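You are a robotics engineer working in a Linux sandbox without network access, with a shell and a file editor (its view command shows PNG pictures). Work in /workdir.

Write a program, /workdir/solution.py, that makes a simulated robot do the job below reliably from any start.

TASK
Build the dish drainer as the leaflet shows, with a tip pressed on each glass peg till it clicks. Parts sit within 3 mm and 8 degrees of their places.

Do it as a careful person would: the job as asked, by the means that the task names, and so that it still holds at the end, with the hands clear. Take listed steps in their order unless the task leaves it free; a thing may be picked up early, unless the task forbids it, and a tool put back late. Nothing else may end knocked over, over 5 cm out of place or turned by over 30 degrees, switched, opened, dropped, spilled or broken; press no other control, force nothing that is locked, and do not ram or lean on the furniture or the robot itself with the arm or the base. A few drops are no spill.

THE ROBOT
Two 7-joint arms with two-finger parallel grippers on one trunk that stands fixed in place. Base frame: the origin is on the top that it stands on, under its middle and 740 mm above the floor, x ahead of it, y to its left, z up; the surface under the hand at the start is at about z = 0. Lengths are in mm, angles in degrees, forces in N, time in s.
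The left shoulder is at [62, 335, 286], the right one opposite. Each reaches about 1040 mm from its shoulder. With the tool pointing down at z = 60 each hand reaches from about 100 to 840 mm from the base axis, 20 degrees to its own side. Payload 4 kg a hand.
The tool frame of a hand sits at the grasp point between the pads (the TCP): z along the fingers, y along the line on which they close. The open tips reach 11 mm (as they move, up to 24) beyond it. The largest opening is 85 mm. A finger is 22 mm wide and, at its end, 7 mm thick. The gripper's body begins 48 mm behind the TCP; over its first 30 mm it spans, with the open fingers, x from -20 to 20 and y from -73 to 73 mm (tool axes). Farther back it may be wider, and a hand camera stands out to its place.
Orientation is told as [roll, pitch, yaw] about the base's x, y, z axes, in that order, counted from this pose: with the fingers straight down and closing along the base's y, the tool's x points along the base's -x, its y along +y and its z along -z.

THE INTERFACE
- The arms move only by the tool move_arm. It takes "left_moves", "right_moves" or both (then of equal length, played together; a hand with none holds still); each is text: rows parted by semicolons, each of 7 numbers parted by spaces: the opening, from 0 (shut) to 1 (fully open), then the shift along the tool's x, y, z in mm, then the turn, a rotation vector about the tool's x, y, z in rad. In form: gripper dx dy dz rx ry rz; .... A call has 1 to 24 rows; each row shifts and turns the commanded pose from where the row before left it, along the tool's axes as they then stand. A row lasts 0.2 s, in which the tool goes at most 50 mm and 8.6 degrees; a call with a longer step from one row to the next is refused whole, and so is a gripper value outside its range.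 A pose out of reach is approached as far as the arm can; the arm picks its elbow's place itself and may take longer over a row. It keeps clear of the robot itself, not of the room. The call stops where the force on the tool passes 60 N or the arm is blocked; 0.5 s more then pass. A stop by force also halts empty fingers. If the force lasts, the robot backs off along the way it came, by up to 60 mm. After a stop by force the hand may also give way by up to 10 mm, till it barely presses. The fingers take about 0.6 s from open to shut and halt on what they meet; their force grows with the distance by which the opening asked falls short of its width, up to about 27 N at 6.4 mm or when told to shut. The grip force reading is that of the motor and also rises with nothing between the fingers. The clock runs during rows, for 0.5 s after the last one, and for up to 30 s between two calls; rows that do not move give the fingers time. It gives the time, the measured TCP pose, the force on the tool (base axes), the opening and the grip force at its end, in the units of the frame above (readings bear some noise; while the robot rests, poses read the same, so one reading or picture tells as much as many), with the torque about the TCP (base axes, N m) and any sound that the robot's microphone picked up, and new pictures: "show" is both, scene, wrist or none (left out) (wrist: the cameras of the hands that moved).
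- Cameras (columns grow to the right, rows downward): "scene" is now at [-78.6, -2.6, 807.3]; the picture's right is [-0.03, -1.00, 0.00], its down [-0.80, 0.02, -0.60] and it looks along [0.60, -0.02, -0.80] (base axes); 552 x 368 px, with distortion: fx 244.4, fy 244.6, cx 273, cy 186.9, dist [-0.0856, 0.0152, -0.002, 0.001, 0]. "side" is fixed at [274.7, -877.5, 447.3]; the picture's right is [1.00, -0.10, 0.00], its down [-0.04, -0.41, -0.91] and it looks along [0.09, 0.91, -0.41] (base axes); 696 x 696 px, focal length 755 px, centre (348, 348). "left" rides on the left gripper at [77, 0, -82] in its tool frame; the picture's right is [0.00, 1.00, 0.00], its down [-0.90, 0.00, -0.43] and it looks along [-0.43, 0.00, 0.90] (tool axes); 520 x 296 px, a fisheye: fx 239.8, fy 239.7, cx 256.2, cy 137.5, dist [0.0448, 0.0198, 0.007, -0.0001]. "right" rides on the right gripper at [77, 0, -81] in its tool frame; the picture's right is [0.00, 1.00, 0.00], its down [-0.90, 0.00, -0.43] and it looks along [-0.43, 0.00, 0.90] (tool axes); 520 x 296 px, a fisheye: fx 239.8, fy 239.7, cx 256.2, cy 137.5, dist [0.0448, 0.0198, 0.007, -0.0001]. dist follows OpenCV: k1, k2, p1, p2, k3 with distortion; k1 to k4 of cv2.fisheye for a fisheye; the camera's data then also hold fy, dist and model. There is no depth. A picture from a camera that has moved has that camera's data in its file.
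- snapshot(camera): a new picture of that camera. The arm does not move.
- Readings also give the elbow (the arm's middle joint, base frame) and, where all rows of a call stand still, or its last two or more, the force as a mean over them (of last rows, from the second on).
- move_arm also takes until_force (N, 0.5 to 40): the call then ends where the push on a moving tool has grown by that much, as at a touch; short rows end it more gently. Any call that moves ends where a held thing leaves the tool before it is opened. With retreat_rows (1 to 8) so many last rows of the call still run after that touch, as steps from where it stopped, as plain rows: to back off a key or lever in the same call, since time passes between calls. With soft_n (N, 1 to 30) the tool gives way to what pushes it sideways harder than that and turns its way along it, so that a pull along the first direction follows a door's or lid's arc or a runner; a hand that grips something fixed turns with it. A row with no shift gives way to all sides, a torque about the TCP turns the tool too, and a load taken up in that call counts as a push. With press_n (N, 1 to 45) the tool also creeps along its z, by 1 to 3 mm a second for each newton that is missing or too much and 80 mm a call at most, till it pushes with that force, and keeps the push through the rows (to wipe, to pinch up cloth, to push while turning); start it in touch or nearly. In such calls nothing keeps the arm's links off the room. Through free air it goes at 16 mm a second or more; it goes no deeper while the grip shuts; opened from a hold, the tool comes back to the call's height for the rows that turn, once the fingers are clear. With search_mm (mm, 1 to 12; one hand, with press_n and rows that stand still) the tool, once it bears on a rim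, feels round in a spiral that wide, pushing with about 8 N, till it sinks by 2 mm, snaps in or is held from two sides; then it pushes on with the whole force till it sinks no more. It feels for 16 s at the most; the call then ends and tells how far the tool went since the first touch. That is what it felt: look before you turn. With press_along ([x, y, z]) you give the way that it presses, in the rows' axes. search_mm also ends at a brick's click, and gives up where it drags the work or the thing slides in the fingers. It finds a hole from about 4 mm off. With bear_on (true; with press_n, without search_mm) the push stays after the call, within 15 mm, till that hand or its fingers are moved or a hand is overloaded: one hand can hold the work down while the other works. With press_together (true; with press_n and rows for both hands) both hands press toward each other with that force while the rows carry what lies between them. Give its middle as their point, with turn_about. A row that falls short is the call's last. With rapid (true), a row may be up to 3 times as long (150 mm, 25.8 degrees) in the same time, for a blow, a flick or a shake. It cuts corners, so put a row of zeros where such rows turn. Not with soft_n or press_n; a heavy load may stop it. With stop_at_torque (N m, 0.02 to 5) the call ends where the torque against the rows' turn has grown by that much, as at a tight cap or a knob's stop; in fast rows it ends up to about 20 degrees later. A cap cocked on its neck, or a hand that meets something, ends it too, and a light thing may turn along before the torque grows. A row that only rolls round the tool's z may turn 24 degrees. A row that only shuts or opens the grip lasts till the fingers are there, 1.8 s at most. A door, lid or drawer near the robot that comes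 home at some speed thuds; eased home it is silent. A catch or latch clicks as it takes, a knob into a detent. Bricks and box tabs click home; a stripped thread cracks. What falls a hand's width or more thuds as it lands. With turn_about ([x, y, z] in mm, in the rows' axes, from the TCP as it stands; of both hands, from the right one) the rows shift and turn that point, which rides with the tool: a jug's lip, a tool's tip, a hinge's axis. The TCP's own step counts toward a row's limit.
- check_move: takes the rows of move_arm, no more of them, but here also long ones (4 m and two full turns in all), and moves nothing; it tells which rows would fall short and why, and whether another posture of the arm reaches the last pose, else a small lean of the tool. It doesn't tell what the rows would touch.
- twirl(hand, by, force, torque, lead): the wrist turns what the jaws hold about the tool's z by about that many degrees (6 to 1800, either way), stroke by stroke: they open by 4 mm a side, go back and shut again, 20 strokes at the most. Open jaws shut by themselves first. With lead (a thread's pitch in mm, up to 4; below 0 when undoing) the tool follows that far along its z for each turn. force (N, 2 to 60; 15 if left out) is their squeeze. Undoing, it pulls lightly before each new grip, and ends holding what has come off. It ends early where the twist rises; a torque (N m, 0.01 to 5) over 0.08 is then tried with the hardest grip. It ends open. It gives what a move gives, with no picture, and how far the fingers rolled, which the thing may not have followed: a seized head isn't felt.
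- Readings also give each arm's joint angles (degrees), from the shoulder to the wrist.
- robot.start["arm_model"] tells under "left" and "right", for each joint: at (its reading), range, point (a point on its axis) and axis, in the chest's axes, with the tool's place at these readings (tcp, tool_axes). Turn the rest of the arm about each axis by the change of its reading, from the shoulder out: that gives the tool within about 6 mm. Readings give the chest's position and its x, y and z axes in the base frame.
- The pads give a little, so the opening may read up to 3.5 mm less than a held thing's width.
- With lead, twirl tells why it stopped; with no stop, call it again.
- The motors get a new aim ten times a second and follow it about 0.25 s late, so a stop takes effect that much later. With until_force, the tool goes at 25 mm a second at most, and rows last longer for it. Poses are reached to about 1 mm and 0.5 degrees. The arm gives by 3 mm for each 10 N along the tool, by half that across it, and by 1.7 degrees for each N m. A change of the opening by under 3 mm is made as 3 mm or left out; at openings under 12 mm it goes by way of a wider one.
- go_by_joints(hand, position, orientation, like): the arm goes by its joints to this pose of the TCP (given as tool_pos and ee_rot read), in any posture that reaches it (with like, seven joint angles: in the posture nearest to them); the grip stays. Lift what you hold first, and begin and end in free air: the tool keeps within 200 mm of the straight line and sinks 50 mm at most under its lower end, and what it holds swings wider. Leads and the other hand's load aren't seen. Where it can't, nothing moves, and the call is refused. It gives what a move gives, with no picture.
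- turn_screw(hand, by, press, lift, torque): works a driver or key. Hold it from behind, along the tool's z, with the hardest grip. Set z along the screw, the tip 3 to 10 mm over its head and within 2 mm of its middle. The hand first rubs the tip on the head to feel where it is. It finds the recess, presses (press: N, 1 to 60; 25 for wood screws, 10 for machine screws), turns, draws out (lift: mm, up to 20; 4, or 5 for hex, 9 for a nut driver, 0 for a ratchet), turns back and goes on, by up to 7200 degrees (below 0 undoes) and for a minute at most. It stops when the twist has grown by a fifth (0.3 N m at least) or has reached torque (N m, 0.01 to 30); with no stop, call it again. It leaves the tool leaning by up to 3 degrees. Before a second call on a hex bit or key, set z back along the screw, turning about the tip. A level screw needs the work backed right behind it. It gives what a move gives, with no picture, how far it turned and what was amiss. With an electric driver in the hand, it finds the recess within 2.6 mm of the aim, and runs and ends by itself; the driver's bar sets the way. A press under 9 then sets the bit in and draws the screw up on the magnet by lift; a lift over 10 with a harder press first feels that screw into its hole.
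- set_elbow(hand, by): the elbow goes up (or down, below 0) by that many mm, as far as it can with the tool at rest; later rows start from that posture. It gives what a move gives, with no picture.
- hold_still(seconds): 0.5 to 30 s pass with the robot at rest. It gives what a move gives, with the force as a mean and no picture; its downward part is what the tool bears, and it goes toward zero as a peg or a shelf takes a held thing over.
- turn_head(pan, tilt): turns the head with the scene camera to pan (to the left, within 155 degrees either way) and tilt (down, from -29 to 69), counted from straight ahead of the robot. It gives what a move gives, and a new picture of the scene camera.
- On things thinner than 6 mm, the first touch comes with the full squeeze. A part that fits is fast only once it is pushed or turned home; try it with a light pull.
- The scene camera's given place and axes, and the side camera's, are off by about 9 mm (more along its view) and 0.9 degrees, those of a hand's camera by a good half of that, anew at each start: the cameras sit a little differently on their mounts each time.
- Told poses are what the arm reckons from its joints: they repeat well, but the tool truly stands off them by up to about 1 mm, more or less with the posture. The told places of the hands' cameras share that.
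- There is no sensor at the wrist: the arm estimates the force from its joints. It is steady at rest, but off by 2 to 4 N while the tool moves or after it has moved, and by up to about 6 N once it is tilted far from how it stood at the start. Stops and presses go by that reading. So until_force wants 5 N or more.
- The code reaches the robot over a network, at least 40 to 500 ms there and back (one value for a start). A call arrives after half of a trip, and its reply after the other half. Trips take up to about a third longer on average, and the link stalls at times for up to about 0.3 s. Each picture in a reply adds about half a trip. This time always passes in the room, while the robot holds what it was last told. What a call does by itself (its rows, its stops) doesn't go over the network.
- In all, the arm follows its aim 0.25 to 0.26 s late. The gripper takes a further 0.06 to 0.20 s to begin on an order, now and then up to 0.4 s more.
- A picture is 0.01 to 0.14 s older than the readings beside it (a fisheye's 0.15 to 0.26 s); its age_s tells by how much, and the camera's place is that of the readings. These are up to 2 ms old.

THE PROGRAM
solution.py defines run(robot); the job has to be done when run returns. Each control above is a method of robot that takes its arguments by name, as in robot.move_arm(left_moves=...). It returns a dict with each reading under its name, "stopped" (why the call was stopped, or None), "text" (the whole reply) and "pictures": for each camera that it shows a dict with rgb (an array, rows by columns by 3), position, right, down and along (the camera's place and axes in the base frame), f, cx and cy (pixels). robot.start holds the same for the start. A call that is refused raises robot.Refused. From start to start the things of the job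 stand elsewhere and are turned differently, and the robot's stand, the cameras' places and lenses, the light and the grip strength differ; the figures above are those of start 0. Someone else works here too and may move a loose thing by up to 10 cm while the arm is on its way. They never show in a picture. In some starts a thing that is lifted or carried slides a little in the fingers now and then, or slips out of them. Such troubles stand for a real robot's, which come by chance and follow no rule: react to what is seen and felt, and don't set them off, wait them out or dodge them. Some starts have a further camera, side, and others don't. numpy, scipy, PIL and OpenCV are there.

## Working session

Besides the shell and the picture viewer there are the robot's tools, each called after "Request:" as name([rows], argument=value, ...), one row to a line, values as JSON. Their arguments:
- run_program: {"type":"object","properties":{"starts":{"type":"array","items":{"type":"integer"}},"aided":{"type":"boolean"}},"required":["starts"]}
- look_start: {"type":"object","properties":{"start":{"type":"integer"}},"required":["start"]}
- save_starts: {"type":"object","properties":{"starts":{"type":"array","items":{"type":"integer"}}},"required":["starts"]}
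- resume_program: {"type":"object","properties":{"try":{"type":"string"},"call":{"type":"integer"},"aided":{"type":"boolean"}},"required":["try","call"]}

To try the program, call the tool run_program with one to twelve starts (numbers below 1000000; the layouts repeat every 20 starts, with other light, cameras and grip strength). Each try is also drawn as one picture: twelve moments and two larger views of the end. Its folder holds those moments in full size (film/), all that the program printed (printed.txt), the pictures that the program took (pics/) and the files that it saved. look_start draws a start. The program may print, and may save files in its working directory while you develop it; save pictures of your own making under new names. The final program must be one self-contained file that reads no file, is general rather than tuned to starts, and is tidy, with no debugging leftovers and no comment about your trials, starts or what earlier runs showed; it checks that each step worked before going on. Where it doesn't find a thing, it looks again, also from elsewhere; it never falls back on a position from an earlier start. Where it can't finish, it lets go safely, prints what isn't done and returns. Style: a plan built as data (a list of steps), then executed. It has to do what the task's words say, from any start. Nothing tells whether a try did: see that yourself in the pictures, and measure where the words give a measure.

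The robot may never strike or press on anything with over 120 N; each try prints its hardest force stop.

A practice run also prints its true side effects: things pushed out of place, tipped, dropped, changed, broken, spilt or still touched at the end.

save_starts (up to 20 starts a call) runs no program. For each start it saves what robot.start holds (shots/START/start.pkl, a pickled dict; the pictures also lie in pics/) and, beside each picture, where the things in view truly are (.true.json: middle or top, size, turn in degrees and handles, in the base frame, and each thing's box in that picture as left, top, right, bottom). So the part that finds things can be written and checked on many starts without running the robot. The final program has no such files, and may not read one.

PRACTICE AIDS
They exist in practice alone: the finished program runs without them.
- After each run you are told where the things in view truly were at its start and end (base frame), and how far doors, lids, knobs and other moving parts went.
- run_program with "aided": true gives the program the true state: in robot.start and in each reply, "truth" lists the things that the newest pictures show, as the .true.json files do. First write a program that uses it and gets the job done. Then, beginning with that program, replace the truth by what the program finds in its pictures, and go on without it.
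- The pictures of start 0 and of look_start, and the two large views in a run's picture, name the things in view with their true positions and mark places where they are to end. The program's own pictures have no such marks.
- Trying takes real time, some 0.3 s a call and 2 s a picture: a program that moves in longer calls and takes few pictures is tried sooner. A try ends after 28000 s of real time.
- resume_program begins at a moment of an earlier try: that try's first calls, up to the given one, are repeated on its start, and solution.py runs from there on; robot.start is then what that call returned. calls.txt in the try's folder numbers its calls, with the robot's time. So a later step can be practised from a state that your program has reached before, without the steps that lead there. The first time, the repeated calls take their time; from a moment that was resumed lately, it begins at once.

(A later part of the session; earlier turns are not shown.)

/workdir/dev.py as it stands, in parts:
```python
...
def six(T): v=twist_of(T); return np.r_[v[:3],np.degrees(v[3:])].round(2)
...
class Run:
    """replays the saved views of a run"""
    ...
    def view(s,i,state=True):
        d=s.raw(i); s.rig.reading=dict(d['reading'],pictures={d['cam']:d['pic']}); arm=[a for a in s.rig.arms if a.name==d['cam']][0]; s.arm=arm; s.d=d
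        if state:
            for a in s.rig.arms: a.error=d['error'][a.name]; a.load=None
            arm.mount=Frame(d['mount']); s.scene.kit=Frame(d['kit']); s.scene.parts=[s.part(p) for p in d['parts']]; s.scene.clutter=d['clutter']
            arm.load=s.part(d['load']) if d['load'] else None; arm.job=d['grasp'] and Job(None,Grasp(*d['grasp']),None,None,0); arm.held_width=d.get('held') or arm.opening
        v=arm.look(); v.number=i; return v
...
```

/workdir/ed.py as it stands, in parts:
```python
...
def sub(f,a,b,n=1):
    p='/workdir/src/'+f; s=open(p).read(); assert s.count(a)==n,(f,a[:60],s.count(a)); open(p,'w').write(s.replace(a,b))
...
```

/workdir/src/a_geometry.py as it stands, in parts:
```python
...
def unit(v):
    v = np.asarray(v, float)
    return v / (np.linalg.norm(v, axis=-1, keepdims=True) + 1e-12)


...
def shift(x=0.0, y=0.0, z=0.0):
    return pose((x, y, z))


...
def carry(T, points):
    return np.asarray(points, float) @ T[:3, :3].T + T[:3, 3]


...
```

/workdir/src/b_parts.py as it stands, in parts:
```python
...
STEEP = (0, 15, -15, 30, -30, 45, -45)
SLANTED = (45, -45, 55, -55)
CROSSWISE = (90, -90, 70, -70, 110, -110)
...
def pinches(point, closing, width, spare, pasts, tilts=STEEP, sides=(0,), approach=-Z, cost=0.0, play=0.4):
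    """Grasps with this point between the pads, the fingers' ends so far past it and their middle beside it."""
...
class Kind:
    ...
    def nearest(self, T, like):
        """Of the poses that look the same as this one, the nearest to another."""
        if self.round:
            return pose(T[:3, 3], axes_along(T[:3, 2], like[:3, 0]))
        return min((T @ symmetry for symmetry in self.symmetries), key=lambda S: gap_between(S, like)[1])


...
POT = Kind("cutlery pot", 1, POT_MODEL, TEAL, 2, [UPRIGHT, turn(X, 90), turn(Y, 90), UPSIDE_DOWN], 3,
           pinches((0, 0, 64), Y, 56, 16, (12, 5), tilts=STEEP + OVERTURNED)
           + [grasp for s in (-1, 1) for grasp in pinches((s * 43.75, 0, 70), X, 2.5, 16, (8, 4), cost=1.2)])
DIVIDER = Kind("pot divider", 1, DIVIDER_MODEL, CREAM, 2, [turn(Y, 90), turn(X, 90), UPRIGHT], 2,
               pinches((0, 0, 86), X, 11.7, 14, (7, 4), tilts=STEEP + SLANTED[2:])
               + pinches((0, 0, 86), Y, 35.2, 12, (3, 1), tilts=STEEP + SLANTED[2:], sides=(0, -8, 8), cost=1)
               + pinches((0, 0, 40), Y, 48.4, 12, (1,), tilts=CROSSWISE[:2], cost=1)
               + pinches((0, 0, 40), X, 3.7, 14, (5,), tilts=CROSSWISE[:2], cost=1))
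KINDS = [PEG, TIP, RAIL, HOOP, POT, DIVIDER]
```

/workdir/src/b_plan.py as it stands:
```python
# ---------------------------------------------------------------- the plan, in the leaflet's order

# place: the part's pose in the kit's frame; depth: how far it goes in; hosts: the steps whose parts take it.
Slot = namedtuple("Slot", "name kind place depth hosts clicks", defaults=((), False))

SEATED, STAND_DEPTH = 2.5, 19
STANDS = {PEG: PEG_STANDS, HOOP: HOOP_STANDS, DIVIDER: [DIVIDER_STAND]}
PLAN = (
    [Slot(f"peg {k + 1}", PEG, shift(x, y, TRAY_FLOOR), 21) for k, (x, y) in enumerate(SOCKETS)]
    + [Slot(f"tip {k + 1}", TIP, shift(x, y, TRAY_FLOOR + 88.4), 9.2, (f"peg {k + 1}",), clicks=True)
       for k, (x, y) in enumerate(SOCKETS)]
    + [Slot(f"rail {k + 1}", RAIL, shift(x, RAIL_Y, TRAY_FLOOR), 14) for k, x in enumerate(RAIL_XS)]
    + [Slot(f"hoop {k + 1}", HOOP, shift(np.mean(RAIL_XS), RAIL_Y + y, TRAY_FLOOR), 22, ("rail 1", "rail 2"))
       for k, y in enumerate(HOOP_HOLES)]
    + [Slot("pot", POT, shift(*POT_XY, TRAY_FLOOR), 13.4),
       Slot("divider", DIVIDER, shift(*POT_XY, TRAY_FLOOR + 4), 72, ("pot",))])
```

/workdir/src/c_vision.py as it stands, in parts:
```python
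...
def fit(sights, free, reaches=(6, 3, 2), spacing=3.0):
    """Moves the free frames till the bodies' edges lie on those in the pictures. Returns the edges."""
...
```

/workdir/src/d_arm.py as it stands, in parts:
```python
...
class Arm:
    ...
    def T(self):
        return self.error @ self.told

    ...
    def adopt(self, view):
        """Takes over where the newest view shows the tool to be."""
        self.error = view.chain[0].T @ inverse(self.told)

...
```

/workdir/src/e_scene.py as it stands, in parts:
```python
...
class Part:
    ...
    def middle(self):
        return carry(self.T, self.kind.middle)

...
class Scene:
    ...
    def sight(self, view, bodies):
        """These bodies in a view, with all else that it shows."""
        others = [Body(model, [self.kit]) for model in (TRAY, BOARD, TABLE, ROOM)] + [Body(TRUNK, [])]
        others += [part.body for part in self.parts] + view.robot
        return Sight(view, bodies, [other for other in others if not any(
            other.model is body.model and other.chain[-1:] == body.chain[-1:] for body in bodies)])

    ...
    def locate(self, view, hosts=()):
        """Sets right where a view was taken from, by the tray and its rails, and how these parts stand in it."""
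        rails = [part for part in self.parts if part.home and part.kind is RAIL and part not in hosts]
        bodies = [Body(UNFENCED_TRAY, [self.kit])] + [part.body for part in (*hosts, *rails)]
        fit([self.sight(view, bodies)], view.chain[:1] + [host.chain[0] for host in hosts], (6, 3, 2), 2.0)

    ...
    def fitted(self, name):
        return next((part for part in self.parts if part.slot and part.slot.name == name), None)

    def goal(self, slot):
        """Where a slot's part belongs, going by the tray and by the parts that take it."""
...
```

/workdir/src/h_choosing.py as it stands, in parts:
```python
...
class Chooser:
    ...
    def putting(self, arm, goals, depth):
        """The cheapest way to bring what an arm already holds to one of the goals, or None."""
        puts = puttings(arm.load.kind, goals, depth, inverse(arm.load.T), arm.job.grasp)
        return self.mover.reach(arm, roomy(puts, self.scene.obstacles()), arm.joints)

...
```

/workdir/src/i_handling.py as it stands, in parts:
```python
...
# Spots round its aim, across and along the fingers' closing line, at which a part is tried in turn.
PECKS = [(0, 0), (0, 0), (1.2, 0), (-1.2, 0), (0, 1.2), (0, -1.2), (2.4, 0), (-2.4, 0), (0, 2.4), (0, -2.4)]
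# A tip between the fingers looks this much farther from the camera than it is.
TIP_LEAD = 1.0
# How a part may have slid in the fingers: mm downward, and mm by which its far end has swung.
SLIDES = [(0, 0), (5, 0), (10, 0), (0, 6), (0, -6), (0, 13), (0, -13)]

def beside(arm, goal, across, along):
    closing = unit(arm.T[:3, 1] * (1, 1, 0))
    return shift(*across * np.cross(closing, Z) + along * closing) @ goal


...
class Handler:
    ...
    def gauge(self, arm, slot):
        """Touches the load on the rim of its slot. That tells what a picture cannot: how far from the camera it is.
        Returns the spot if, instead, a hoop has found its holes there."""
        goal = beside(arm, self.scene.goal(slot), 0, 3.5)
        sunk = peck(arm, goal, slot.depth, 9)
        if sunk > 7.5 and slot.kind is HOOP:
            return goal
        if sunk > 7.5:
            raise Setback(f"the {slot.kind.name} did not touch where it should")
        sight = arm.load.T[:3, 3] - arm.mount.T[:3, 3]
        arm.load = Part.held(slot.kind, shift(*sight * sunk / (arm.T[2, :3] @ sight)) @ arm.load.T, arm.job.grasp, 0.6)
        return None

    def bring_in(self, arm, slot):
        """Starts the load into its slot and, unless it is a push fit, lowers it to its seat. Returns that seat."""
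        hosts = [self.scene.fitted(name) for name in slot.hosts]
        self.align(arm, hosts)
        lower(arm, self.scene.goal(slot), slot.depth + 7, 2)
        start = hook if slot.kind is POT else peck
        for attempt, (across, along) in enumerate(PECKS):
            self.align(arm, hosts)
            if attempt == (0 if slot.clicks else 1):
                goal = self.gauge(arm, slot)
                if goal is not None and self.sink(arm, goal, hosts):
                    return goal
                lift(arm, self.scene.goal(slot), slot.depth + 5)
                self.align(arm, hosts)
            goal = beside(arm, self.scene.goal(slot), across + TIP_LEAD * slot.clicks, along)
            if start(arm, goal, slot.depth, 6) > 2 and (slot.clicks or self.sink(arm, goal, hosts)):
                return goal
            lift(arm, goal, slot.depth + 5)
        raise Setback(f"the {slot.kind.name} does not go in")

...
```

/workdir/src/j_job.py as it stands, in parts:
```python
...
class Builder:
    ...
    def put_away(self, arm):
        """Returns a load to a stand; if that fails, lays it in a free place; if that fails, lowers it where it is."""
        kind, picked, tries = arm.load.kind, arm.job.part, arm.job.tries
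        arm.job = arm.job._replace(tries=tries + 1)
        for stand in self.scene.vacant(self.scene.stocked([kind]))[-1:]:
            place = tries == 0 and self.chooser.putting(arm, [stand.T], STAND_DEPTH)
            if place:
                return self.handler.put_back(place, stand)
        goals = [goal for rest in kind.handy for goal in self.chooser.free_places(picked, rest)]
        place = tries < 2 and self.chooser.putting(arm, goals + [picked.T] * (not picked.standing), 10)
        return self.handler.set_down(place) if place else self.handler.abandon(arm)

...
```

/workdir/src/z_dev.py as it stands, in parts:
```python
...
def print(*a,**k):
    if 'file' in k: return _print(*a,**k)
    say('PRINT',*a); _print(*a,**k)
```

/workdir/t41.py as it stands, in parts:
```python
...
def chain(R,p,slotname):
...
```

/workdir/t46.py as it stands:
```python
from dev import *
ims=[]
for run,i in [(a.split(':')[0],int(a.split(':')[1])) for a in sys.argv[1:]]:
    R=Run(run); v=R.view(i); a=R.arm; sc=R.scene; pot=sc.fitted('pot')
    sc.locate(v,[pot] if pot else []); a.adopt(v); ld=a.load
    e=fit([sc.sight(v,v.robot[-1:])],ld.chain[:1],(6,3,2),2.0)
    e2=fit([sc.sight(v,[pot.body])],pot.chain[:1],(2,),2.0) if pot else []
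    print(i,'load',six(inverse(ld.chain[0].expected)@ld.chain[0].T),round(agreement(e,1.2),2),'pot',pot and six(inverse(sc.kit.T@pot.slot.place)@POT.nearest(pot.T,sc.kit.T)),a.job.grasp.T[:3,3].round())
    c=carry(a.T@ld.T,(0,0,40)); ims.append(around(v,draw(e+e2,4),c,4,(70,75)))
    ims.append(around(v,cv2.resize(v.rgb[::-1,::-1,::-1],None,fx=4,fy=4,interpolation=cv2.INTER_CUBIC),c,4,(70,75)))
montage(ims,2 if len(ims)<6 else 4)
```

```bash
cd /workdir; export OMP_NUM_THREADS=1 OPENBLAS_NUM_THREADS=1; cat > t48.py <<'E'
from dev import *
R=Run(sys.argv[1])
for i in range(int(sys.argv[2]),int(sys.argv[3])):
    v=R.view(i); a=R.arm; sc=R.scene; pot=sc.fitted('pot'); tr={t['name']:t for t in R.d['reading']['truth']}
    if not a.load: continue
    sc.locate(v,[pot]); a.adopt(v); ld=a.load
    e=fit([sc.sight(v,v.robot[-1:])],ld.chain[:1],(6,3,2),2.0)
    P=a.T@ld.T; f=lambda t:t and (t['centre'],t['yaw'],t['tilt'],t['size'],t['foot_top_z'])
    print(i,'pot',pot.middle.round(1),six(pot.T)[3:].round(1),f(tr.get('cutlery pot')),'\n    div',carry(P,DIVIDER.middle).round(1),six(DIVIDER.nearest(P,pot.T))[3:].round(1),f(tr.get('pot divider')))
E
python3 t48.py 019_start105 15 36; python3 t46.py 019_start105:17 019_start105:35
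```

```text
15 pot [ 355.4 -151.3   59.5] [-0.2 -0.9  0.1] ([356.0, -152.0, 60.0], -90.0, 0, [56.0, 90.0, 78.0], [21.0, 99.0]) 
    div [ 352.8 -151.9  157.4] [-0.3  1.4  0.1] ([353.0, -152.0, 158.0], -89.0, 2, [49.0, 12.0, 94.0], [111.0, 206.0])
16 pot [ 355.7 -151.4   59.6] [-0.2 -0.8 -0.1] ([356.0, -152.0, 60.0], -90.0, 0, [56.0, 90.0, 78.0], [21.0, 99.0]) 
    div [ 354.2 -150.4  151.2] [ 0.3 -0.9  0.2] ([355.0, -151.0, 152.0], -90.0, 1, [49.0, 12.0, 94.0], [105.0, 199.0])
17 pot [ 355.9 -151.3   59.7] [-0.1 -0.7  0.2] ([356.0, -152.0, 60.0], -90.0, 0, [56.0, 90.0, 78.0], [21.0, 99.0]) 
    div [ 354.7 -151.   148.4] [-0.3 -0.6  0.1] ([355.0, -151.0, 149.0], -90.0, 1, [49.0, 12.0, 94.0], [102.0, 197.0])
18 pot [ 356.1 -151.4   59.5] [-0.2 -0.6 -0. ] ([356.0, -152.0, 60.0], -90.0, 0, [56.0, 90.0, 78.0], [21.0, 99.0]) 
    div [ 354.5 -154.9  149.1] [-0.3 -0.7  0.4] ([355.0, -155.0, 151.0], -90.0, 1, [49.0, 12.0, 94.0], [104.0, 198.0])
19 pot [ 356.  -151.2   59.6] [-0.1 -0.7  0.3] ([356.0, -152.0, 60.0], -90.0, 0, [56.0, 90.0, 78.0], [21.0, 99.0]) 
    div [ 355.6 -151.4  148.3] [-0.2 -0.6  0.3] ([356.0, -152.0, 150.0], -90.0, 1, [49.0, 12.0, 94.0], [103.0, 197.0])
20 pot [ 356.2 -151.1   59.6] [-0.1 -0.7  0. ] ([356.0, -152.0, 60.0], -90.0, 0, [56.0, 90.0, 78.0], [21.0, 99.0]) 
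    div [ 353.5 -151.4  148.8] [-0.1 -0.7  0.4] ([354.0, -152.0, 150.0], -90.0, 1, [49.0, 12.0, 94.0], [103.0, 198.0])
21 pot [ 356.2 -151.2   59.7] [-0.2 -0.7  0.2] ([356.0, -152.0, 60.0], -90.0, 0, [56.0, 90.0, 78.0], [21.0, 99.0]) 
    div [ 356.  -151.5  148.8] [-0.1 -0.5  0.3] ([356.0, -152.0, 150.0], -90.0, 1, [49.0, 12.0, 94.0], [103.0, 198.0])
22 pot [ 356.1 -151.2   59.6] [-0.3 -0.6  0.1] ([356.0, -152.0, 60.0], -90.0, 0, [56.0, 90.0, 78.0], [21.0, 99.0]) 
    div [ 355.5 -152.7  148.6] [-0.3 -0.5  0.2] ([356.0, -153.0, 150.0], -90.0, 1, [49.0, 12.0, 94.0], [103.0, 197.0])
23 pot [ 356.3 -151.    59.6] [ 0.  -0.7  0.1] ([356.0, -151.0, 60.0], -90.0, 0, [56.0, 90.0, 78.0], [21.0, 99.0]) 
    div [ 355.9 -149.6  149.3] [-0.1 -0.5  0.3] ([356.0, -150.0, 151.0], -90.0, 1, [49.0, 12.0, 94.0], [103.0, 198.0])
24 pot [ 356.2 -151.1   59.5] [-0.3 -0.6  0.1] ([356.0, -152.0, 60.0], -90.0, 0, [56.0, 90.0, 78.0], [21.0, 99.0]) 
    div [ 353.7 -152.4  148.3] [-0.1 -0.8  0.3] ([354.0, -153.0, 150.0], -90.0, 1, [49.0, 12.0, 94.0], [102.0, 197.0])
25 pot [ 356.4 -150.9   59.6] [ 0.  -0.6 -0. ] ([356.0, -151.0, 60.0], -90.0, 0, [56.0, 90.0, 78.0], [21.0, 99.0]) 
    div [ 356.6 -149.5  148.9] [-0.1 -0.5  0.3] ([357.0, -150.0, 150.0], -90.0, 1, [49.0, 12.0, 94.0], [103.0, 197.0])
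26 pot [ 356.2 -151.1   59.6] [-0.1 -0.5  0. ] ([356.0, -151.0, 60.0], -90.0, 0, [56.0, 90.0, 78.0], [21.0, 99.0]) 
    div [ 354.4 -149.5  148.4] [-0.1 -0.5  0.4] ([355.0, -150.0, 150.0], -90.0, 1, [49.0, 12.0, 94.0], [102.0, 197.0])
27 pot [ 356.3 -150.9   59.6] [-0.2 -0.6  0.3] ([356.0, -151.0, 60.0], -90.0, 0, [56.0, 90.0, 78.0], [21.0, 99.0]) 
    div [ 356.  -152.   148.7] [-0.1 -0.6  0.3] ([356.0, -152.0, 150.0], -90.0, 1, [49.0, 12.0, 94.0], [103.0, 197.0])
28 pot [ 356.4 -151.1   59.5] [-0.4 -0.4 -0. ] ([356.0, -151.0, 60.0], -90.0, 0, [56.0, 90.0, 78.0], [21.0, 99.0]) 
    div [ 352.6 -150.6  148.6] [-0.1 -0.8  0.6] ([353.0, -151.0, 150.0], -90.0, 1, [49.0, 12.0, 94.0], [103.0, 197.0])
29 pot [ 356.5 -150.8   59.7] [-0.  -0.6 -0. ] ([356.0, -151.0, 60.0], -90.0, 0, [56.0, 90.0, 78.0], [21.0, 99.0]) 
    div [ 358.4 -150.4  148.1] [-0.4 -0.  -0.5] ([359.0, -151.0, 150.0], -90.0, 1, [49.0, 12.0, 94.0], [102.0, 197.0])
30 pot [ 356.2 -151.2   59.5] [-0.5 -0.4 -0.1] ([356.0, -151.0, 60.0], -90.0, 0, [56.0, 90.0, 78.0], [21.0, 99.0]) 
    div [ 355.5 -153.1  148.5] [-0.1 -0.8  0.2] ([356.0, -153.0, 150.0], -90.0, 1, [49.0, 12.0, 94.0], [103.0, 197.0])
31 pot [ 356.2 -150.9   59.7] [-0.6  0.2 -0. ] ([356.0, -151.0, 60.0], -90.0, 0, [56.0, 90.0, 78.0], [21.0, 99.0]) 
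    div [ 358.  -384.5   91.4] [ 0.  -1.8  0. ] ([358.0, -384.0, 93.0], -90.0, 0, [49.0, 12.0, 94.0], [46.0, 140.0])
32 pot [ 356.2 -151.    59.7] [-0.5  0.2 -0.1] ([356.0, -151.0, 60.0], -90.0, 0, [56.0, 90.0, 78.0], [21.0, 99.0]) 
    div [ 357.6 -384.5   84. ] [ 0.3  1.  -0.1] ([359.0, -384.0, 85.0], -90.0, 2, [49.0, 12.0, 94.0], [38.0, 133.0])
34 pot [ 356.3 -151.2   59.5] [-0.4 -0.5 -0. ] ([356.0, -151.0, 60.0], -90.0, 0, [56.0, 90.0, 78.0], [21.0, 99.0]) 
    div [ 355.2 -150.6  157.2] [ 0.1  0.5 -0.2] ([355.0, -151.0, 158.0], -90.0, 1, [49.0, 12.0, 94.0], [111.0, 205.0])
35 pot [ 356.4 -150.7   59.6] [-0.1 -0.6 -0. ] ([356.0, -151.0, 60.0], -90.0, 0, [56.0, 90.0, 78.0], [21.0, 99.0]) 
    div [ 355.7 -150.6  151.1] [-0.3 -0.5 -0.2] ([356.0, -151.0, 152.0], -90.0, 1, [49.0, 12.0, 94.0], [104.0, 199.0])
17 load [-0.74  0.42  0.41  0.5  -1.67 -0.37] 0.65 pot [ 0.69  0.29 -0.1  -0.11 -0.67  0.17] [  0.   0. 106.]
35 load [-0.2   0.35  0.11  0.8  -0.67  0.14] 0.64 pot [ 1.15  0.84 -0.11 -0.13 -0.59 -0.01] [  0.   0. 106.]
```

```bash
cd /workdir; cat src/d_arm.py; cat stat.py; python3 stat.py 018
```

```text
# ---------------------------------------------------------------- the arms

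HAND_DOWN = pose(axes=np.diag([-1.0, 1, -1]))
STILL = np.zeros((2, 6))
ENDLESS = np.array([True, False, True, False, True, False, True])


class Kinematics:
    """One arm's joints (radians), for choosing postures and foreseeing joint moves."""

    def __init__(self, told, chest):
        self.points = carry(chest, told["point"])
        self.axes = unit(np.array(told["axis"]) @ chest[:3, :3].T)
        self.zero = np.radians(told["at"])
        self.limits = np.radians(told["range"])
        x, _, z = np.array(told["tool_axes"], float)
        self.tool = chest @ pose(told["tcp"], axes_along(z, x))
        self.foot = self.points[0] * (1, 1, 0)
        self.sense = np.sign(self.axes[0, 2])

    def forward(self, joints):
        """For each posture: the joints' points and axes, and the tool's pose."""
        n = len(joints)
        turns = Rotation.from_rotvec(((joints - self.zero)[..., None] * self.axes).reshape(-1, 3))
        turns = turns.as_matrix().reshape(n, 7, 3, 3)
        R, p = np.tile(np.eye(3), (n, 1, 1)), np.zeros((n, 3))
        points, axes = np.empty((n, 7, 3)), np.empty((n, 7, 3))
        for k in range(7):
            points[:, k], axes[:, k] = R @ self.points[k] + p, R @ self.axes[k]
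            R = R @ turns[:, k]
            p = points[:, k] - R @ self.points[k]
        tools = np.tile(np.eye(4), (n, 1, 1))
        tools[:, :3, :3], tools[:, :3, 3] = R @ self.tool[:3, :3], R @ self.tool[:3, 3] + p
        return points, axes, tools

    def strain(self, joints):
        """How awkward each posture is, and the slope of that."""
        half = (self.limits[:, 1] - self.limits[:, 0]) / 2
        used = ((joints - self.limits.mean(1)) / half).clip(-1.05, 1.05)
        sideways = np.array([0, 0, 0.25, 0, 0.04, 0, 0.02])
        bent_back = 0.4 * (1 - joints[:, 5] / 0.4).clip(0, 1)
        return (used ** 10 + sideways * joints ** 2).sum(1) + bent_back, 10 * used ** 9 / half + 2 * sideways * joints

    def solve(self, targets, seeds, ease=0.0, rounds=24):
        """The postures near the seeds that reach the targets, and which of them do so inside the limits."""
        joints = np.array(seeds, float)
        for k in range(rounds):
            points, axes, tools = self.forward(joints)
            miss = np.hstack([(targets[:, :3, 3] - tools[:, :3, 3]) / 400,
                              Rotation.from_matrix(targets[:, :3, :3] @ tools[:, :3, :3].swapaxes(1, 2)).as_rotvec()])
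            J = np.concatenate([np.cross(axes, tools[:, None, :3, 3] - points) / 400, axes], 2).swapaxes(1, 2)
            wish = (-ease * self.strain(joints)[1]).clip(-0.3, 0.3) * (k < rounds - 5)
            rest = miss[..., None] - J @ wish[..., None]
            step = wish + (J.swapaxes(1, 2) @ np.linalg.solve(J @ J.swapaxes(1, 2) + 0.002 * np.eye(6), rest))[..., 0]
            joints += step / np.maximum(1, abs(step).max(1, keepdims=True) / 0.5)
            if ease:
                joints = np.where(ENDLESS, (joints + np.pi) % (2 * np.pi) - np.pi, joints)
        margin = np.radians([10, 6, 10, 4, 10, 5, 10])
        inside = ((joints > self.limits[:, 0] + margin) & (joints < self.limits[:, 1] - margin)).all(1)
        return joints, inside & (np.linalg.norm(miss, axis=1) < 0.004) & (joints[:, 3] > np.radians(18))

    def seeds(self, target):
        wrist = carry(target, (0, 0, -310)) - self.foot
        bearing = self.sense * np.arctan2(wrist[1], wrist[0])
        return [[bearing + 0.6 * elbow, 0.5, elbow, 1.6, -0.4 * elbow, 1.1, roll]
                for elbow in (-0.9, 0, 0.9) for roll in (-1.6, 1.6)]

    def link_balls(self, points):
        """The upper arm and the forearm as balls."""
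        along = np.vstack([np.linspace(points[1], points[3], 8)[2:], np.linspace(points[3], points[5], 7)[1:]])
        return balls_round(along, 56)

    def column(self):
        return Model.of([rod(self.foot, self.foot + 170 * Z, 47, UNKNOWN),
                         rod(self.foot + 170 * Z, self.foot + 335 * Z, 60, UNKNOWN)])


def twists_between(start, end, step):
    """A straight move as rows of at most this length."""
    distance, angle = gap_between(start, end)
    count = int(max(distance / step, angle / 7) + 1)
    spin = twist_of(inverse(start) @ end)[3:] / count
    axes = [start[:3, :3] @ cv2.Rodrigues(k * spin)[0] for k in range(count)]
    return [np.r_[(end - start)[:3, 3] @ R / count, spin] for R in axes]


class Setback(Exception):
    """An action did not go as planned."""


class Slipped(Setback):
    """The thing in hand has left the fingers."""


class Arm:
    """One arm's readings and plain moves. Poses are true ones: told ones, set right by what the camera saw."""

    def __init__(self, rig, name):
        self.rig, self.name = rig, name
        start = rig.reading
        chest = pose(start["chest position"], Rotation.from_matrix(np.transpose(start["chest axes"])).as_matrix())
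        self.kin = Kinematics(start["arm_model"][name], chest)
        self.asked = min(self.opening, FULL_OPENING)
        self.error, self.steady = np.eye(4), self.told
        self.mount = None
        self.load, self.job, self.held_width, self.clicked = None, None, None, False

    def read(self, what):
        return self.rig.reading[f"{self.name}_{what}"]

    @property
    def told(self):
        turned = Rotation.from_euler("xyz", self.read("ee_rot"), degrees=True).as_matrix()
        return pose(self.read("tool_pos"), turned) @ HAND_DOWN

    @property
    def T(self):
        return self.error @ self.told

    @property
    def aim(self):
        """The tool's pose without the jitter of its joints; moves are counted from here."""
        return self.error @ self.steady

    @property
    def joints(self):
        return np.radians(self.read("joint angles"))

    @property
    def opening(self):
        return self.read("gripper_width")

    @property
    def push(self):
        """The upward force on the tool."""
        return self.read("contact_force")[2]

    def play(self, twists, **options):
        """One call of rows, each a shift and a turn of the tool. Returns why it was stopped, if it was."""
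        rows = "; ".join(" ".join(f"{value:.5f}" for value in (self.asked / FULL_OPENING, *twist)) for twist in twists)
        self.rig.call("move_arm", **{f"{self.name}_moves": rows}, **options)
        heard = self.rig.reading["text"].partition("heard:")[2].partition("\n")[0]
        self.clicked |= "snap" in heard or "click" in heard
        due = self.steady
        for twist in twists:
            due = due @ from_twist(twist)
        self.steady = self.told
        if np.any(twists):
            jitter = (self.steady - due)[:3, 3]
            self.steady[:3, 3] -= 0.7 * jitter * (abs(jitter) < 1.2)
        else:
            self.steady[:3, 3] = due[:3, 3]
        return self.rig.reading["stopped"]

    def glide(self, *poses, step=40.0, **options):
        """Straight through the poses. Returns why the move was stopped, if it was."""
        legs = zip((self.aim, *poses), poses, np.broadcast_to(step, len(poses)))
        twists = [twist for leg in legs for twist in twists_between(*leg)]
        for k in range(0, len(twists), 24):
            stopped = self.play(twists[k:k + 24], **options)
            if stopped:
                return stopped
        return None

    def grip(self, opening):
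        self.asked = float(np.clip(opening, 0, FULL_OPENING))
        self.play(STILL)

    def check_load(self):
        left = "left the tool" in (self.rig.reading.get("stopped") or "")
        if self.load and (left or self.opening < max(self.held_width - 2.5, self.held_width / 2)):
            raise Slipped(f"the {self.load.kind.name} slipped out of the {self.name} hand")

    def swing(self, joints, T):
        """By the joints to this pose, in this posture."""
        told = inverse(self.error) @ T @ HAND_DOWN
        self.rig.call("go_by_joints", hand=self.name, position=told[:3, 3].tolist(), like=np.degrees(joints).tolist(),
                      orientation=Rotation.from_matrix(told[:3, :3]).as_euler("xyz", degrees=True).tolist())
        self.steady = self.told
        return self.rig.reading["stopped"]

    def look(self):
        """A view from the hand's camera; its chain is the tool's frame and the camera's mount."""
        self.play(STILL, show="wrist")
        pictures = self.rig.reading["pictures"]
        picture = pictures.get(self.name) or self.rig.robot.snapshot(camera=self.name)["pictures"][self.name]
        if self.mount is None:
            self.mount = Frame(inverse(self.told) @ camera_pose(picture), (4, 4, 8), 0.6)
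        tool = Frame(self.T, 0.4, 0.08)
        robot = [Body(finger_model(self.opening), [tool]), Body(hand_mask(self.opening), [tool]),
                 Body(Model.joined([self.kin.column(), self.rig.other(self).solids()]), [])]
        if self.load:
            robot.append(Body(self.load.kind.model, [tool] + self.load.chain))
        return View(picture, [tool, self.mount], robot)

    def adopt(self, view):
        """Takes over where the newest view shows the tool to be."""
        self.error = view.chain[0].T @ inverse(self.told)

    def balls(self):
        points, _, _ = self.kin.forward(self.joints[None])
        return np.vstack([self.kin.link_balls(points[0]), balls_at(self.T, np.vstack(hand_balls(self.opening)))])

    def solids(self):
        return Model.joined([as_solids(self.balls()), self.kin.column()])


def camera_pose(picture):
    return pose(picture["position"], axes_along(picture["along"], picture["right"]))


class Rig:
    """The robot and its newest readings."""

    def __init__(self, robot):
        self.robot, self.reading = robot, robot.start
        self.arms = [Arm(self, "left"), Arm(self, "right")]

    def call(self, control, **arguments):
        try:
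            self.reading = getattr(self.robot, control)(**arguments)
        except self.robot.Refused as refusal:
            raise Setback(f"{control} was refused: {refusal}") from None

    def other(self, arm):
        return self.arms[arm is self.arms[0]]

    def head_view(self, pan, tilt):
        self.call("turn_head", pan=pan, tilt=tilt)
        picture = self.reading["pictures"]["scene"]
        return View(picture, [Frame(camera_pose(picture), 12, 1.5)], [Body(arm.solids(), []) for arm in self.arms])
import sys,re,glob
pat=sys.argv[1]
for d in sorted(sum([glob.glob(f'runs/{p}_start*') for p in pat.split(',')],[])):
    L=open(d+'/log.txt').read().split('\n'); step=None; cnt={}
    for l in L:
        m=re.search(r'===== (.*)',l)
        if m: step=m.group(1)
        if re.search(r"mv (\d+) \{'until_force': 7\} .*stopped",l): cnt[step]=cnt.get(step,0)+1
    out={}
    for k in ('peg','tip','rail','hoop','pot','divider'):
        out[k]=''.join(str(min(cnt.get(f'{k} {i}' if n>1 else k,0),9)) for n in [dict(peg=5,tip=5,rail=2,hoop=6,pot=1,divider=1)[k]] for i in range(1,n+1))
    j=[l for l in L if ' job ' in l and 'divider' in l][:1]
    print(d[5:],*out.values(),j and j[0].split('L1.00')[-1])
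018_start102 00013 11111 00 240000 0 2  right g0 cost1.56 pick tilt0 cam90 place tilt1 cam90
018_start105 00002 12911 00 200000 0 5  right g0 cost1.25 pick tilt0 cam-90 place tilt0 cam-90
018_start106 00000 12112 00 020202 0 0  left g0 cost0.73 pick tilt0 cam-90 place tilt0 cam-90
018_start109 00000 11141 00 000000 0 0  left g0 cost0.60 pick tilt0 cam-90 place tilt1 cam-90
018_start111 00000 11211 30 002000 0 9  right g0 cost1.23 pick tilt0 cam90 place tilt0 cam90
018_start112 00003 15515 30 000220 0 0  right g0 cost0.64 pick tilt0 cam-90 place tilt0 cam-90
018_start113 00000 31111 00 000000 0 9  right g0 cost1.24 pick tilt0 cam-90 place tilt0 cam-90
018_start115 00000 11111 00 002000 0 0  left g0 cost0.63 pick tilt0 cam-90 place tilt1 cam-90
018_start116 00000 11211 00 000000 0 2  left g0 cost0.70 pick tilt0 cam-90 place tilt1 cam-90
018_start117 00000 12111 20 000200 0 4  right g0 cost0.67 pick tilt0 cam-90 place tilt1 cam-90
018_start118 00003 11111 00 002000 0 0  left g0 cost0.52 pick tilt0 cam-90 place tilt1 cam-90
018_start119 01000 11141 00 002000 0 0  left g0 cost0.59 pick tilt0 cam-90 place tilt1 cam-90
```

```bash
cd /workdir; cat ed.py; cat > e1.py <<'E'
from ed import *
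sub('src/b_parts.py','''               pinches((0, 0, 86), X, 11.7, 14, (7, 4), tilts=STEEP + SLANTED[2:])
               + pinches((0, 0, 86), Y, 35.2, 12, (3, 1), tilts=STEEP + SLANTED[2:], sides=(0, -8, 8), cost=1)
''','''               pinches((0, 0, 86), Y, 35.2, 12, (3, 1), tilts=STEEP + SLANTED[2:], sides=(0, -8, 8))
               + pinches((0, 0, 86), X, 11.7, 14, (7, 4), tilts=STEEP + SLANTED[2:], cost=2)
''')
sub('src/b_parts.py','''(1,), tilts=CROSSWISE[:2], cost=1)
               + pinches((0, 0, 40), X, 3.7, 14, (5,), tilts=CROSSWISE[:2], cost=1))''','''(1,), tilts=CROSSWISE[:2], cost=1)
               + pinches((0, 0, 40), X, 3.7, 14, (5,), tilts=CROSSWISE[:2], cost=2))''')
sub('src/b_plan.py','TRAY_FLOOR + 4), 72,','TRAY_FLOOR + 4), 73.7,')
sub('src/i_handling.py','''(0, 2.4), (0, -2.4)]
''','''(0, 2.4), (0, -2.4)]
# The same for the divider, across and along its narrow slit.
SLIT_PECKS = ([(across, 0) for across in (0, 0, 0.6, -0.6, 1.2, -1.2, 0.3, -0.3, 1.8, -1.8, 2.4, -2.4)]
              + [(across, along) for along in (1.6, -1.6, 3.2, -3.2) for across in (0, 0.7, -0.7)])
''')
sub('src/i_handling.py','''    closing = unit(arm.T[:3, 1] * (1, 1, 0))
    return shift(*across * np.cross(closing, Z) + along * closing) @ goal
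''','''    line = unit((goal if arm.load.kind is DIVIDER else arm.T)[:3, 1] * (1, 1, 0))
    return shift(*across * np.cross(line, Z) + along * line) @ goal
''')
sub('src/i_handling.py','''beside(arm, self.scene.goal(slot), 0, 3.5)''','''beside(arm, self.scene.goal(slot), 3.5 * (slot.kind is DIVIDER), 3.5)''')
sub('src/i_handling.py','''        start = hook if slot.kind is POT else peck
        for attempt, (across, along) in enumerate(PECKS):
''','''        start = hook if slot.kind is POT else peck
        spots, entered = (SLIT_PECKS, 4) if slot.kind is DIVIDER else (PECKS, 2)
        for attempt, (across, along) in enumerate(spots):
''')
sub('src/i_handling.py','slot.depth, 6) > 2 and','slot.depth, 6) > entered and')
sub('src/j_job.py','place = tries == 0 and','place = tries < 2 and')
sub('src/j_job.py','place = tries < 2 and self.chooser.putting(arm, goals','place = tries < 3 and self.chooser.putting(arm, goals')
E
PYTHONPATH=. python3 e1.py; grep -n "tries" src/j_job.py; cat src/g_looking.py
```

```text
import sys
def sub(f,a,b,n=1):
    p='/workdir/src/'+f; s=open(p).read(); assert s.count(a)==n,(f,a[:60],s.count(a)); open(p,'w').write(s.replace(a,b))
def block(f,start,end,new):
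    "replaces from the text start up to (not including) the text end; end None: to the end of the file"
    p='/workdir/src/'+f; s=open(p).read(); assert s.count(start)==1,(f,start,s.count(start)); i=s.index(start); j=len(s) if end is None else s.index(end,i+1); open(p,'w').write(s[:i]+new+s[j:])
106:        kind, picked, tries = arm.load.kind, arm.job.part, arm.job.tries
107:        arm.job = arm.job._replace(tries=tries + 1)
109:            place = tries == 0 and self.chooser.putting(arm, [stand.T], STAND_DEPTH)
113:        place = tries < 2 and self.chooser.putting(arm, goals + [picked.T] * (not picked.standing), 10)
# ---------------------------------------------------------------- looking about

CAMERA_AT, CAMERA_LOOKS = np.array([77, 0, -82]), np.array([-0.43, 0, 0.9])
HEAD_TURNS = [(0, 55), (25, 55), (-25, 55), (0, 40), (45, 45), (-45, 45)]
CALIBRATION_VIEWS = [(180, 15), (180, 35), (180, -12), (110, 10), (250, 10), (140, 30), (220, 30), (60, 15)]


def aimed(spot, distance, yaw, pitch):
    """The tool's pose that shows a spot in the middle of the hand's camera."""
    axes = (turn(Z, yaw) @ turn(Y, pitch) @ HAND_DOWN)[:3, :3]
    return pose(spot - axes @ (CAMERA_AT + distance * CAMERA_LOOKS), axes)


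class Lookout:
    """Finds the kit, sets the cameras right, and searches for parts."""

    def __init__(self, rig, scene, mover):
        self.rig, self.scene, self.mover = rig, scene, mover
        self.unseen, self.visits = np.zeros((0, 3)), []

    def kit_bodies(self):
        return [Body(TRAY, [self.scene.kit]), Body(BOARD, [self.scene.kit])]

    def find_kit(self):
        for pan, tilt in HEAD_TURNS:
            view = self.rig.head_view(pan, tilt)
            self.scene.kit = Frame(match_kit(view, placed(view.robot)), (20, 20, 0.5), (0.05, 0.05, 3))
            sight = self.scene.sight(view, self.kit_bodies())
            if agreement(fit([sight], view.chain, (6, 4, 2), 2.0)) > 0.55:
                self.scene.parts = self.scene.stocked()
                return
        raise Setback("the tray was not found")

    def calibrate(self, arm):
        """Finds how the hand's camera sits on the hand, from several views of the tray. Returns the views."""
        views, first = [], all(other.mount is None for other in self.rig.arms)
        self.mover.set_fingers(arm, FULL_OPENING)
        for yaw, pitch in CALIBRATION_VIEWS:
            path = [(aimed(carry(self.scene.kit.T, (0, 0, 25)), 270, yaw, pitch), FULL_OPENING)]
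            reach = self.mover.reach(arm, roomy([Option(path, 0)], self.scene.obstacles()), arm.joints)
            if reach is None:
                continue
            self.mover.go(reach)
            views.append(arm.look())
            if len(views) >= 4 and self.fit_camera(arm, views, first):
                return views
        raise Setback(f"the {arm.name} hand's camera could not be set right")

    def fit_camera(self, arm, views, first):
        start = match_kit(views[0], placed(views[0].robot)) if first else self.scene.kit.T
        kit = Frame(start, (15, 15, 1.5) if first else 0.6, (0.07, 0.07, 3) if first else 0.1)
        arm.mount.T = arm.mount.expected.copy()
        tray, board = Body(TRAY, [kit]), Body(BOARD, [kit])
        sights = [Sight(view, [tray, view.robot[0]], [board] + view.robot[1:]) for view in views]
        fit(sights, [kit, arm.mount], (14, 12, 8, 6), 5.0)
        edges = fit(sights, [kit, arm.mount] + [view.chain[0] for view in views], (4, 3, 2, 2))
        if agreement(edges) < 0.65:
            return False
        if first:
            self.scene.kit = Frame(kit.T)
            self.scene.parts = self.scene.stocked()
        arm.error = self.scene.kit.T @ inverse(kit.T)
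        for view in views:
            view.chain[0].T = view.chain[0].expected = arm.error @ view.chain[0].T
        return True

    def view_of(self, spot, distance):
        """A view of a spot by the hand that has it easiest, from a side from which it was not seen lately."""
        sides = [unit(eye - spot) for seen, eye in self.visits if np.linalg.norm(seen - spot) < 50][-3:]
        options = []
        for yaw, pitch, more in itertools.product(range(0, 360, 45), (18, -5, 40, -20), (0, 70)):
            T = aimed(spot, distance + more, yaw, pitch)
            stale = sum(max(0, 1 - np.linalg.norm(unit(carry(T, CAMERA_AT) - spot) - side) / 0.6) for side in sides)
            if self.shows(T, spot):
                options.append(Option([(T, FULL_OPENING)], 0.01 * abs(pitch - 18) + more / 100 + 3 * stale))
        for reach in self.mover.reaches(roomy(options, self.scene.obstacles(), TRAVEL_ROOM)):
            self.visits.append((spot, carry(reach.path[0][0], CAMERA_AT)))
            try:
                self.mover.set_fingers(reach.arm, FULL_OPENING)
                self.mover.go(reach)
            except Setback:
                continue
            return reach.arm.look()
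        return None

    def shows(self, T, spot):
        """Whether nothing that is known stands in the line of sight."""
        eye = carry(T, CAMERA_AT)
        return self.scene.obstacles().cast(eye, unit(spot - eye)[None])[0][0] > np.linalg.norm(spot - eye) - 50

    def take_in(self, view):
        self.scene.update(view)
        eye = view.T[:3, 3]
        distance = np.linalg.norm(self.unseen - eye, axis=1)
        free = placed(self.scene.sight(view, []).others).cast(eye, unit(self.unseen - eye))[0] > distance - 15
        self.unseen = self.unseen[~(free & view.inside(view.pixels(self.unseen), 12) & (distance < 460))]

    def table_spots(self):
        spots = carry(self.scene.kit.T, level_grid((-380, 200), (-680, 700), 30, 40).reshape(-1, 3))
        fixed = Model.joined([ROOM.at(self.scene.kit.T), TRUNK] + [arm.kin.column() for arm in self.rig.arms])
        return spots[(fixed.clearance(spots) > 10) & (spots[:, 0] > 0)]

    def next_spot(self, near, visited):
        """Where a missing part was glimpsed, or else the unseen stretch of the table that is nearest to a spot."""
        def promise(hint):
            visits = sum(np.linalg.norm(hint.spot - spot) < 60 for spot in visited)
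            known = [part.kind.model.at(part.T) for part in self.scene.parts if part.kind.colour == hint.colour]
            if len(self.scene.clutter) and hint.colour != TEAL:
                known.append(as_solids(self.scene.clutter))
            room = Model.joined(known).clearance(hint.spot[None])[0] if known else 60
            return hint.weight * 0.35 ** visits * np.clip(room / 40, 0.1, 1)

        colours = [kind.colour for kind in self.scene.missing()]
        best = max((hint for hint in self.scene.hints if hint.colour in colours), key=promise, default=None)
        if best and promise(best) > 0.2:
            return best.spot
        if not len(self.unseen):
            self.unseen = self.table_spots()
        weight = np.exp(-np.linalg.norm(self.unseen - near, axis=1) / 150)
        apart = np.linalg.norm(self.unseen[:, None] - self.unseen, axis=2)
        best = (np.exp(-(apart / 130) ** 2) @ weight).argmax()
        spot, self.unseen = self.unseen[best], self.unseen[apart[best] > 60]
        return spot

    def search(self, near, views=(), limit=24):
        """Looks over the table, outward from a spot, till every part is accounted for."""
        self.unseen, visited = self.table_spots(), []
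        for view in views:
            self.take_in(view)
        while self.scene.missing() and len(visited) < limit:
            spot = self.next_spot(near, visited)
            view = self.view_of(spot, 260)
            visited.append(spot)
            if view:
                self.take_in(view)
        self.scene.hints, self.scene.lost_near = [], None

    def inspect(self, part):
        """Close looks at a part, from other sides while it is not clear how it lies."""
        spot = part.middle
        for _ in range(3):
            view = self.view_of(spot, 190)
            if view:
                self.scene.update(view, part)
            part = next((other for other in self.scene.loose(part.kind)
                         if np.linalg.norm(other.middle - spot) < 0.4 * part.kind.size), None)
            if part is None or part.lead >= CLEAR_LEAD:
                break
        if part:
            part.lead = max(part.lead, 0)
            part.inspected = True

    def glance(self):
        """Checks from the head that the pot, which a hand could knock over, has not been moved."""
        for part in self.scene.loose(POT):
            middle = (part.middle + self.scene.kit.T[:3, 3]) / 2
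            view = self.rig.head_view(round(np.degrees(np.arctan2(middle[1], middle[0] + 150))), 58)
            if agreement(fit([self.scene.sight(view, self.kit_bodies())], view.chain, (8, 4, 2), 2.0)) > 0.45:
                self.scene.check_pot(view)

    def verify(self, part, views):
        """Marks a fitted part as home if it is seen seated. A doubt is settled by views from other sides."""
        views, slot, part.home = list(views), part.slot, False
        self.visits += [(part.middle, view.T[:3, 3]) for view in views]
        for more in (True, True, False):
            off = views and self.scene.misfit(part, views)
            if off and off[0] < SEATED and off[1] < 6:
                part.chain[0], part.home = Part.in_slot(slot, self.scene.goal(slot)).chain[0], part.fast
                self.scene.refine(part, views)
                return
            view = more and self.view_of(carry(part.T, (0, 0, part.kind.hull[:, 2].max() - 10)), 180)
            if view:
                self.scene.locate(view)
                views.append(view)
        if not off:
            self.scene.forget(part)
        elif not slot.clicks:
            part.slot = None
        raise Setback(f"the {slot.kind.name} is not seen seated")

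    def overview(self):
        """Views of the whole drainer from a few sides."""
        views = [view for view in (self.view_of(carry(self.scene.kit.T, (0, 0, 70)), 260) for _ in range(3)) if view]
        for view in views:
            self.scene.locate(view)
        return views

    def prepare(self):
        self.find_kit()
        arms = sorted(self.rig.arms, key=lambda arm: -arm.kin.foot[1])
        views = [view for arm in arms for view in self.calibrate(arm)]
        self.search(carry(self.scene.kit.T, (-180, 0, 30)), views)Traceback (most recent call last):
  File "/workdir/e1.py", line 2, in <module>
    sub('src/b_parts.py','''               pinches((0, 0, 86), X, 11.7, 14, (7, 4), tilts=STEEP + SLANTED[2:])
    ~~~^^^^^^^^^^^^^^^^^^^^^^^^^^^^^^^^^^^^^^^^^^^^^^^^^^^^^^^^^^^^^^^^^^^^^^^^^^^^^^^^^^^^^^^^^^^^^^^^^^^^^^^
                   + pinches((0, 0, 86), Y, 35.2, 12, (3, 1), tilts=STEEP + SLANTED[2:], sides=(0, -8, 8), cost=1)
                   ^^^^^^^^^^^^^^^^^^^^^^^^^^^^^^^^^^^^^^^^^^^^^^^^^^^^^^^^^^^^^^^^^^^^^^^^^^^^^^^^^^^^^^^^^^^^^^^
    ''','''               pinches((0, 0, 86), Y, 35.2, 12, (3, 1), tilts=STEEP + SLANTED[2:], sides=(0, -8, 8))
    ^^^^^^^^^^^^^^^^^^^^^^^^^^^^^^^^^^^^^^^^^^^^^^^^^^^^^^^^^^^^^^^^^^^^^^^^^^^^^^^^^^^^^^^^^^^^^^^^^^^^^^^^^^^
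                   + pinches((0, 0, 86), X, 11.7, 14, (7, 4), tilts=STEEP + SLANTED[2:], cost=2)
                   ^^^^^^^^^^^^^^^^^^^^^^^^^^^^^^^^^^^^^^^^^^^^^^^^^^^^^^^^^^^^^^^^^^^^^^^^^^^^^
    ''')
    ^^^^
  File "/workdir/ed.py", line 3, in sub
    p='/workdir/src/'+f; s=open(p).read(); assert s.count(a)==n,(f,a[:60],s.count(a)); open(p,'w').write(s.replace(a,b))
                           ~~~~^^^
FileNotFoundError: [Errno 2] No such file or directory: '/workdir/src/src/b_parts.py'
```

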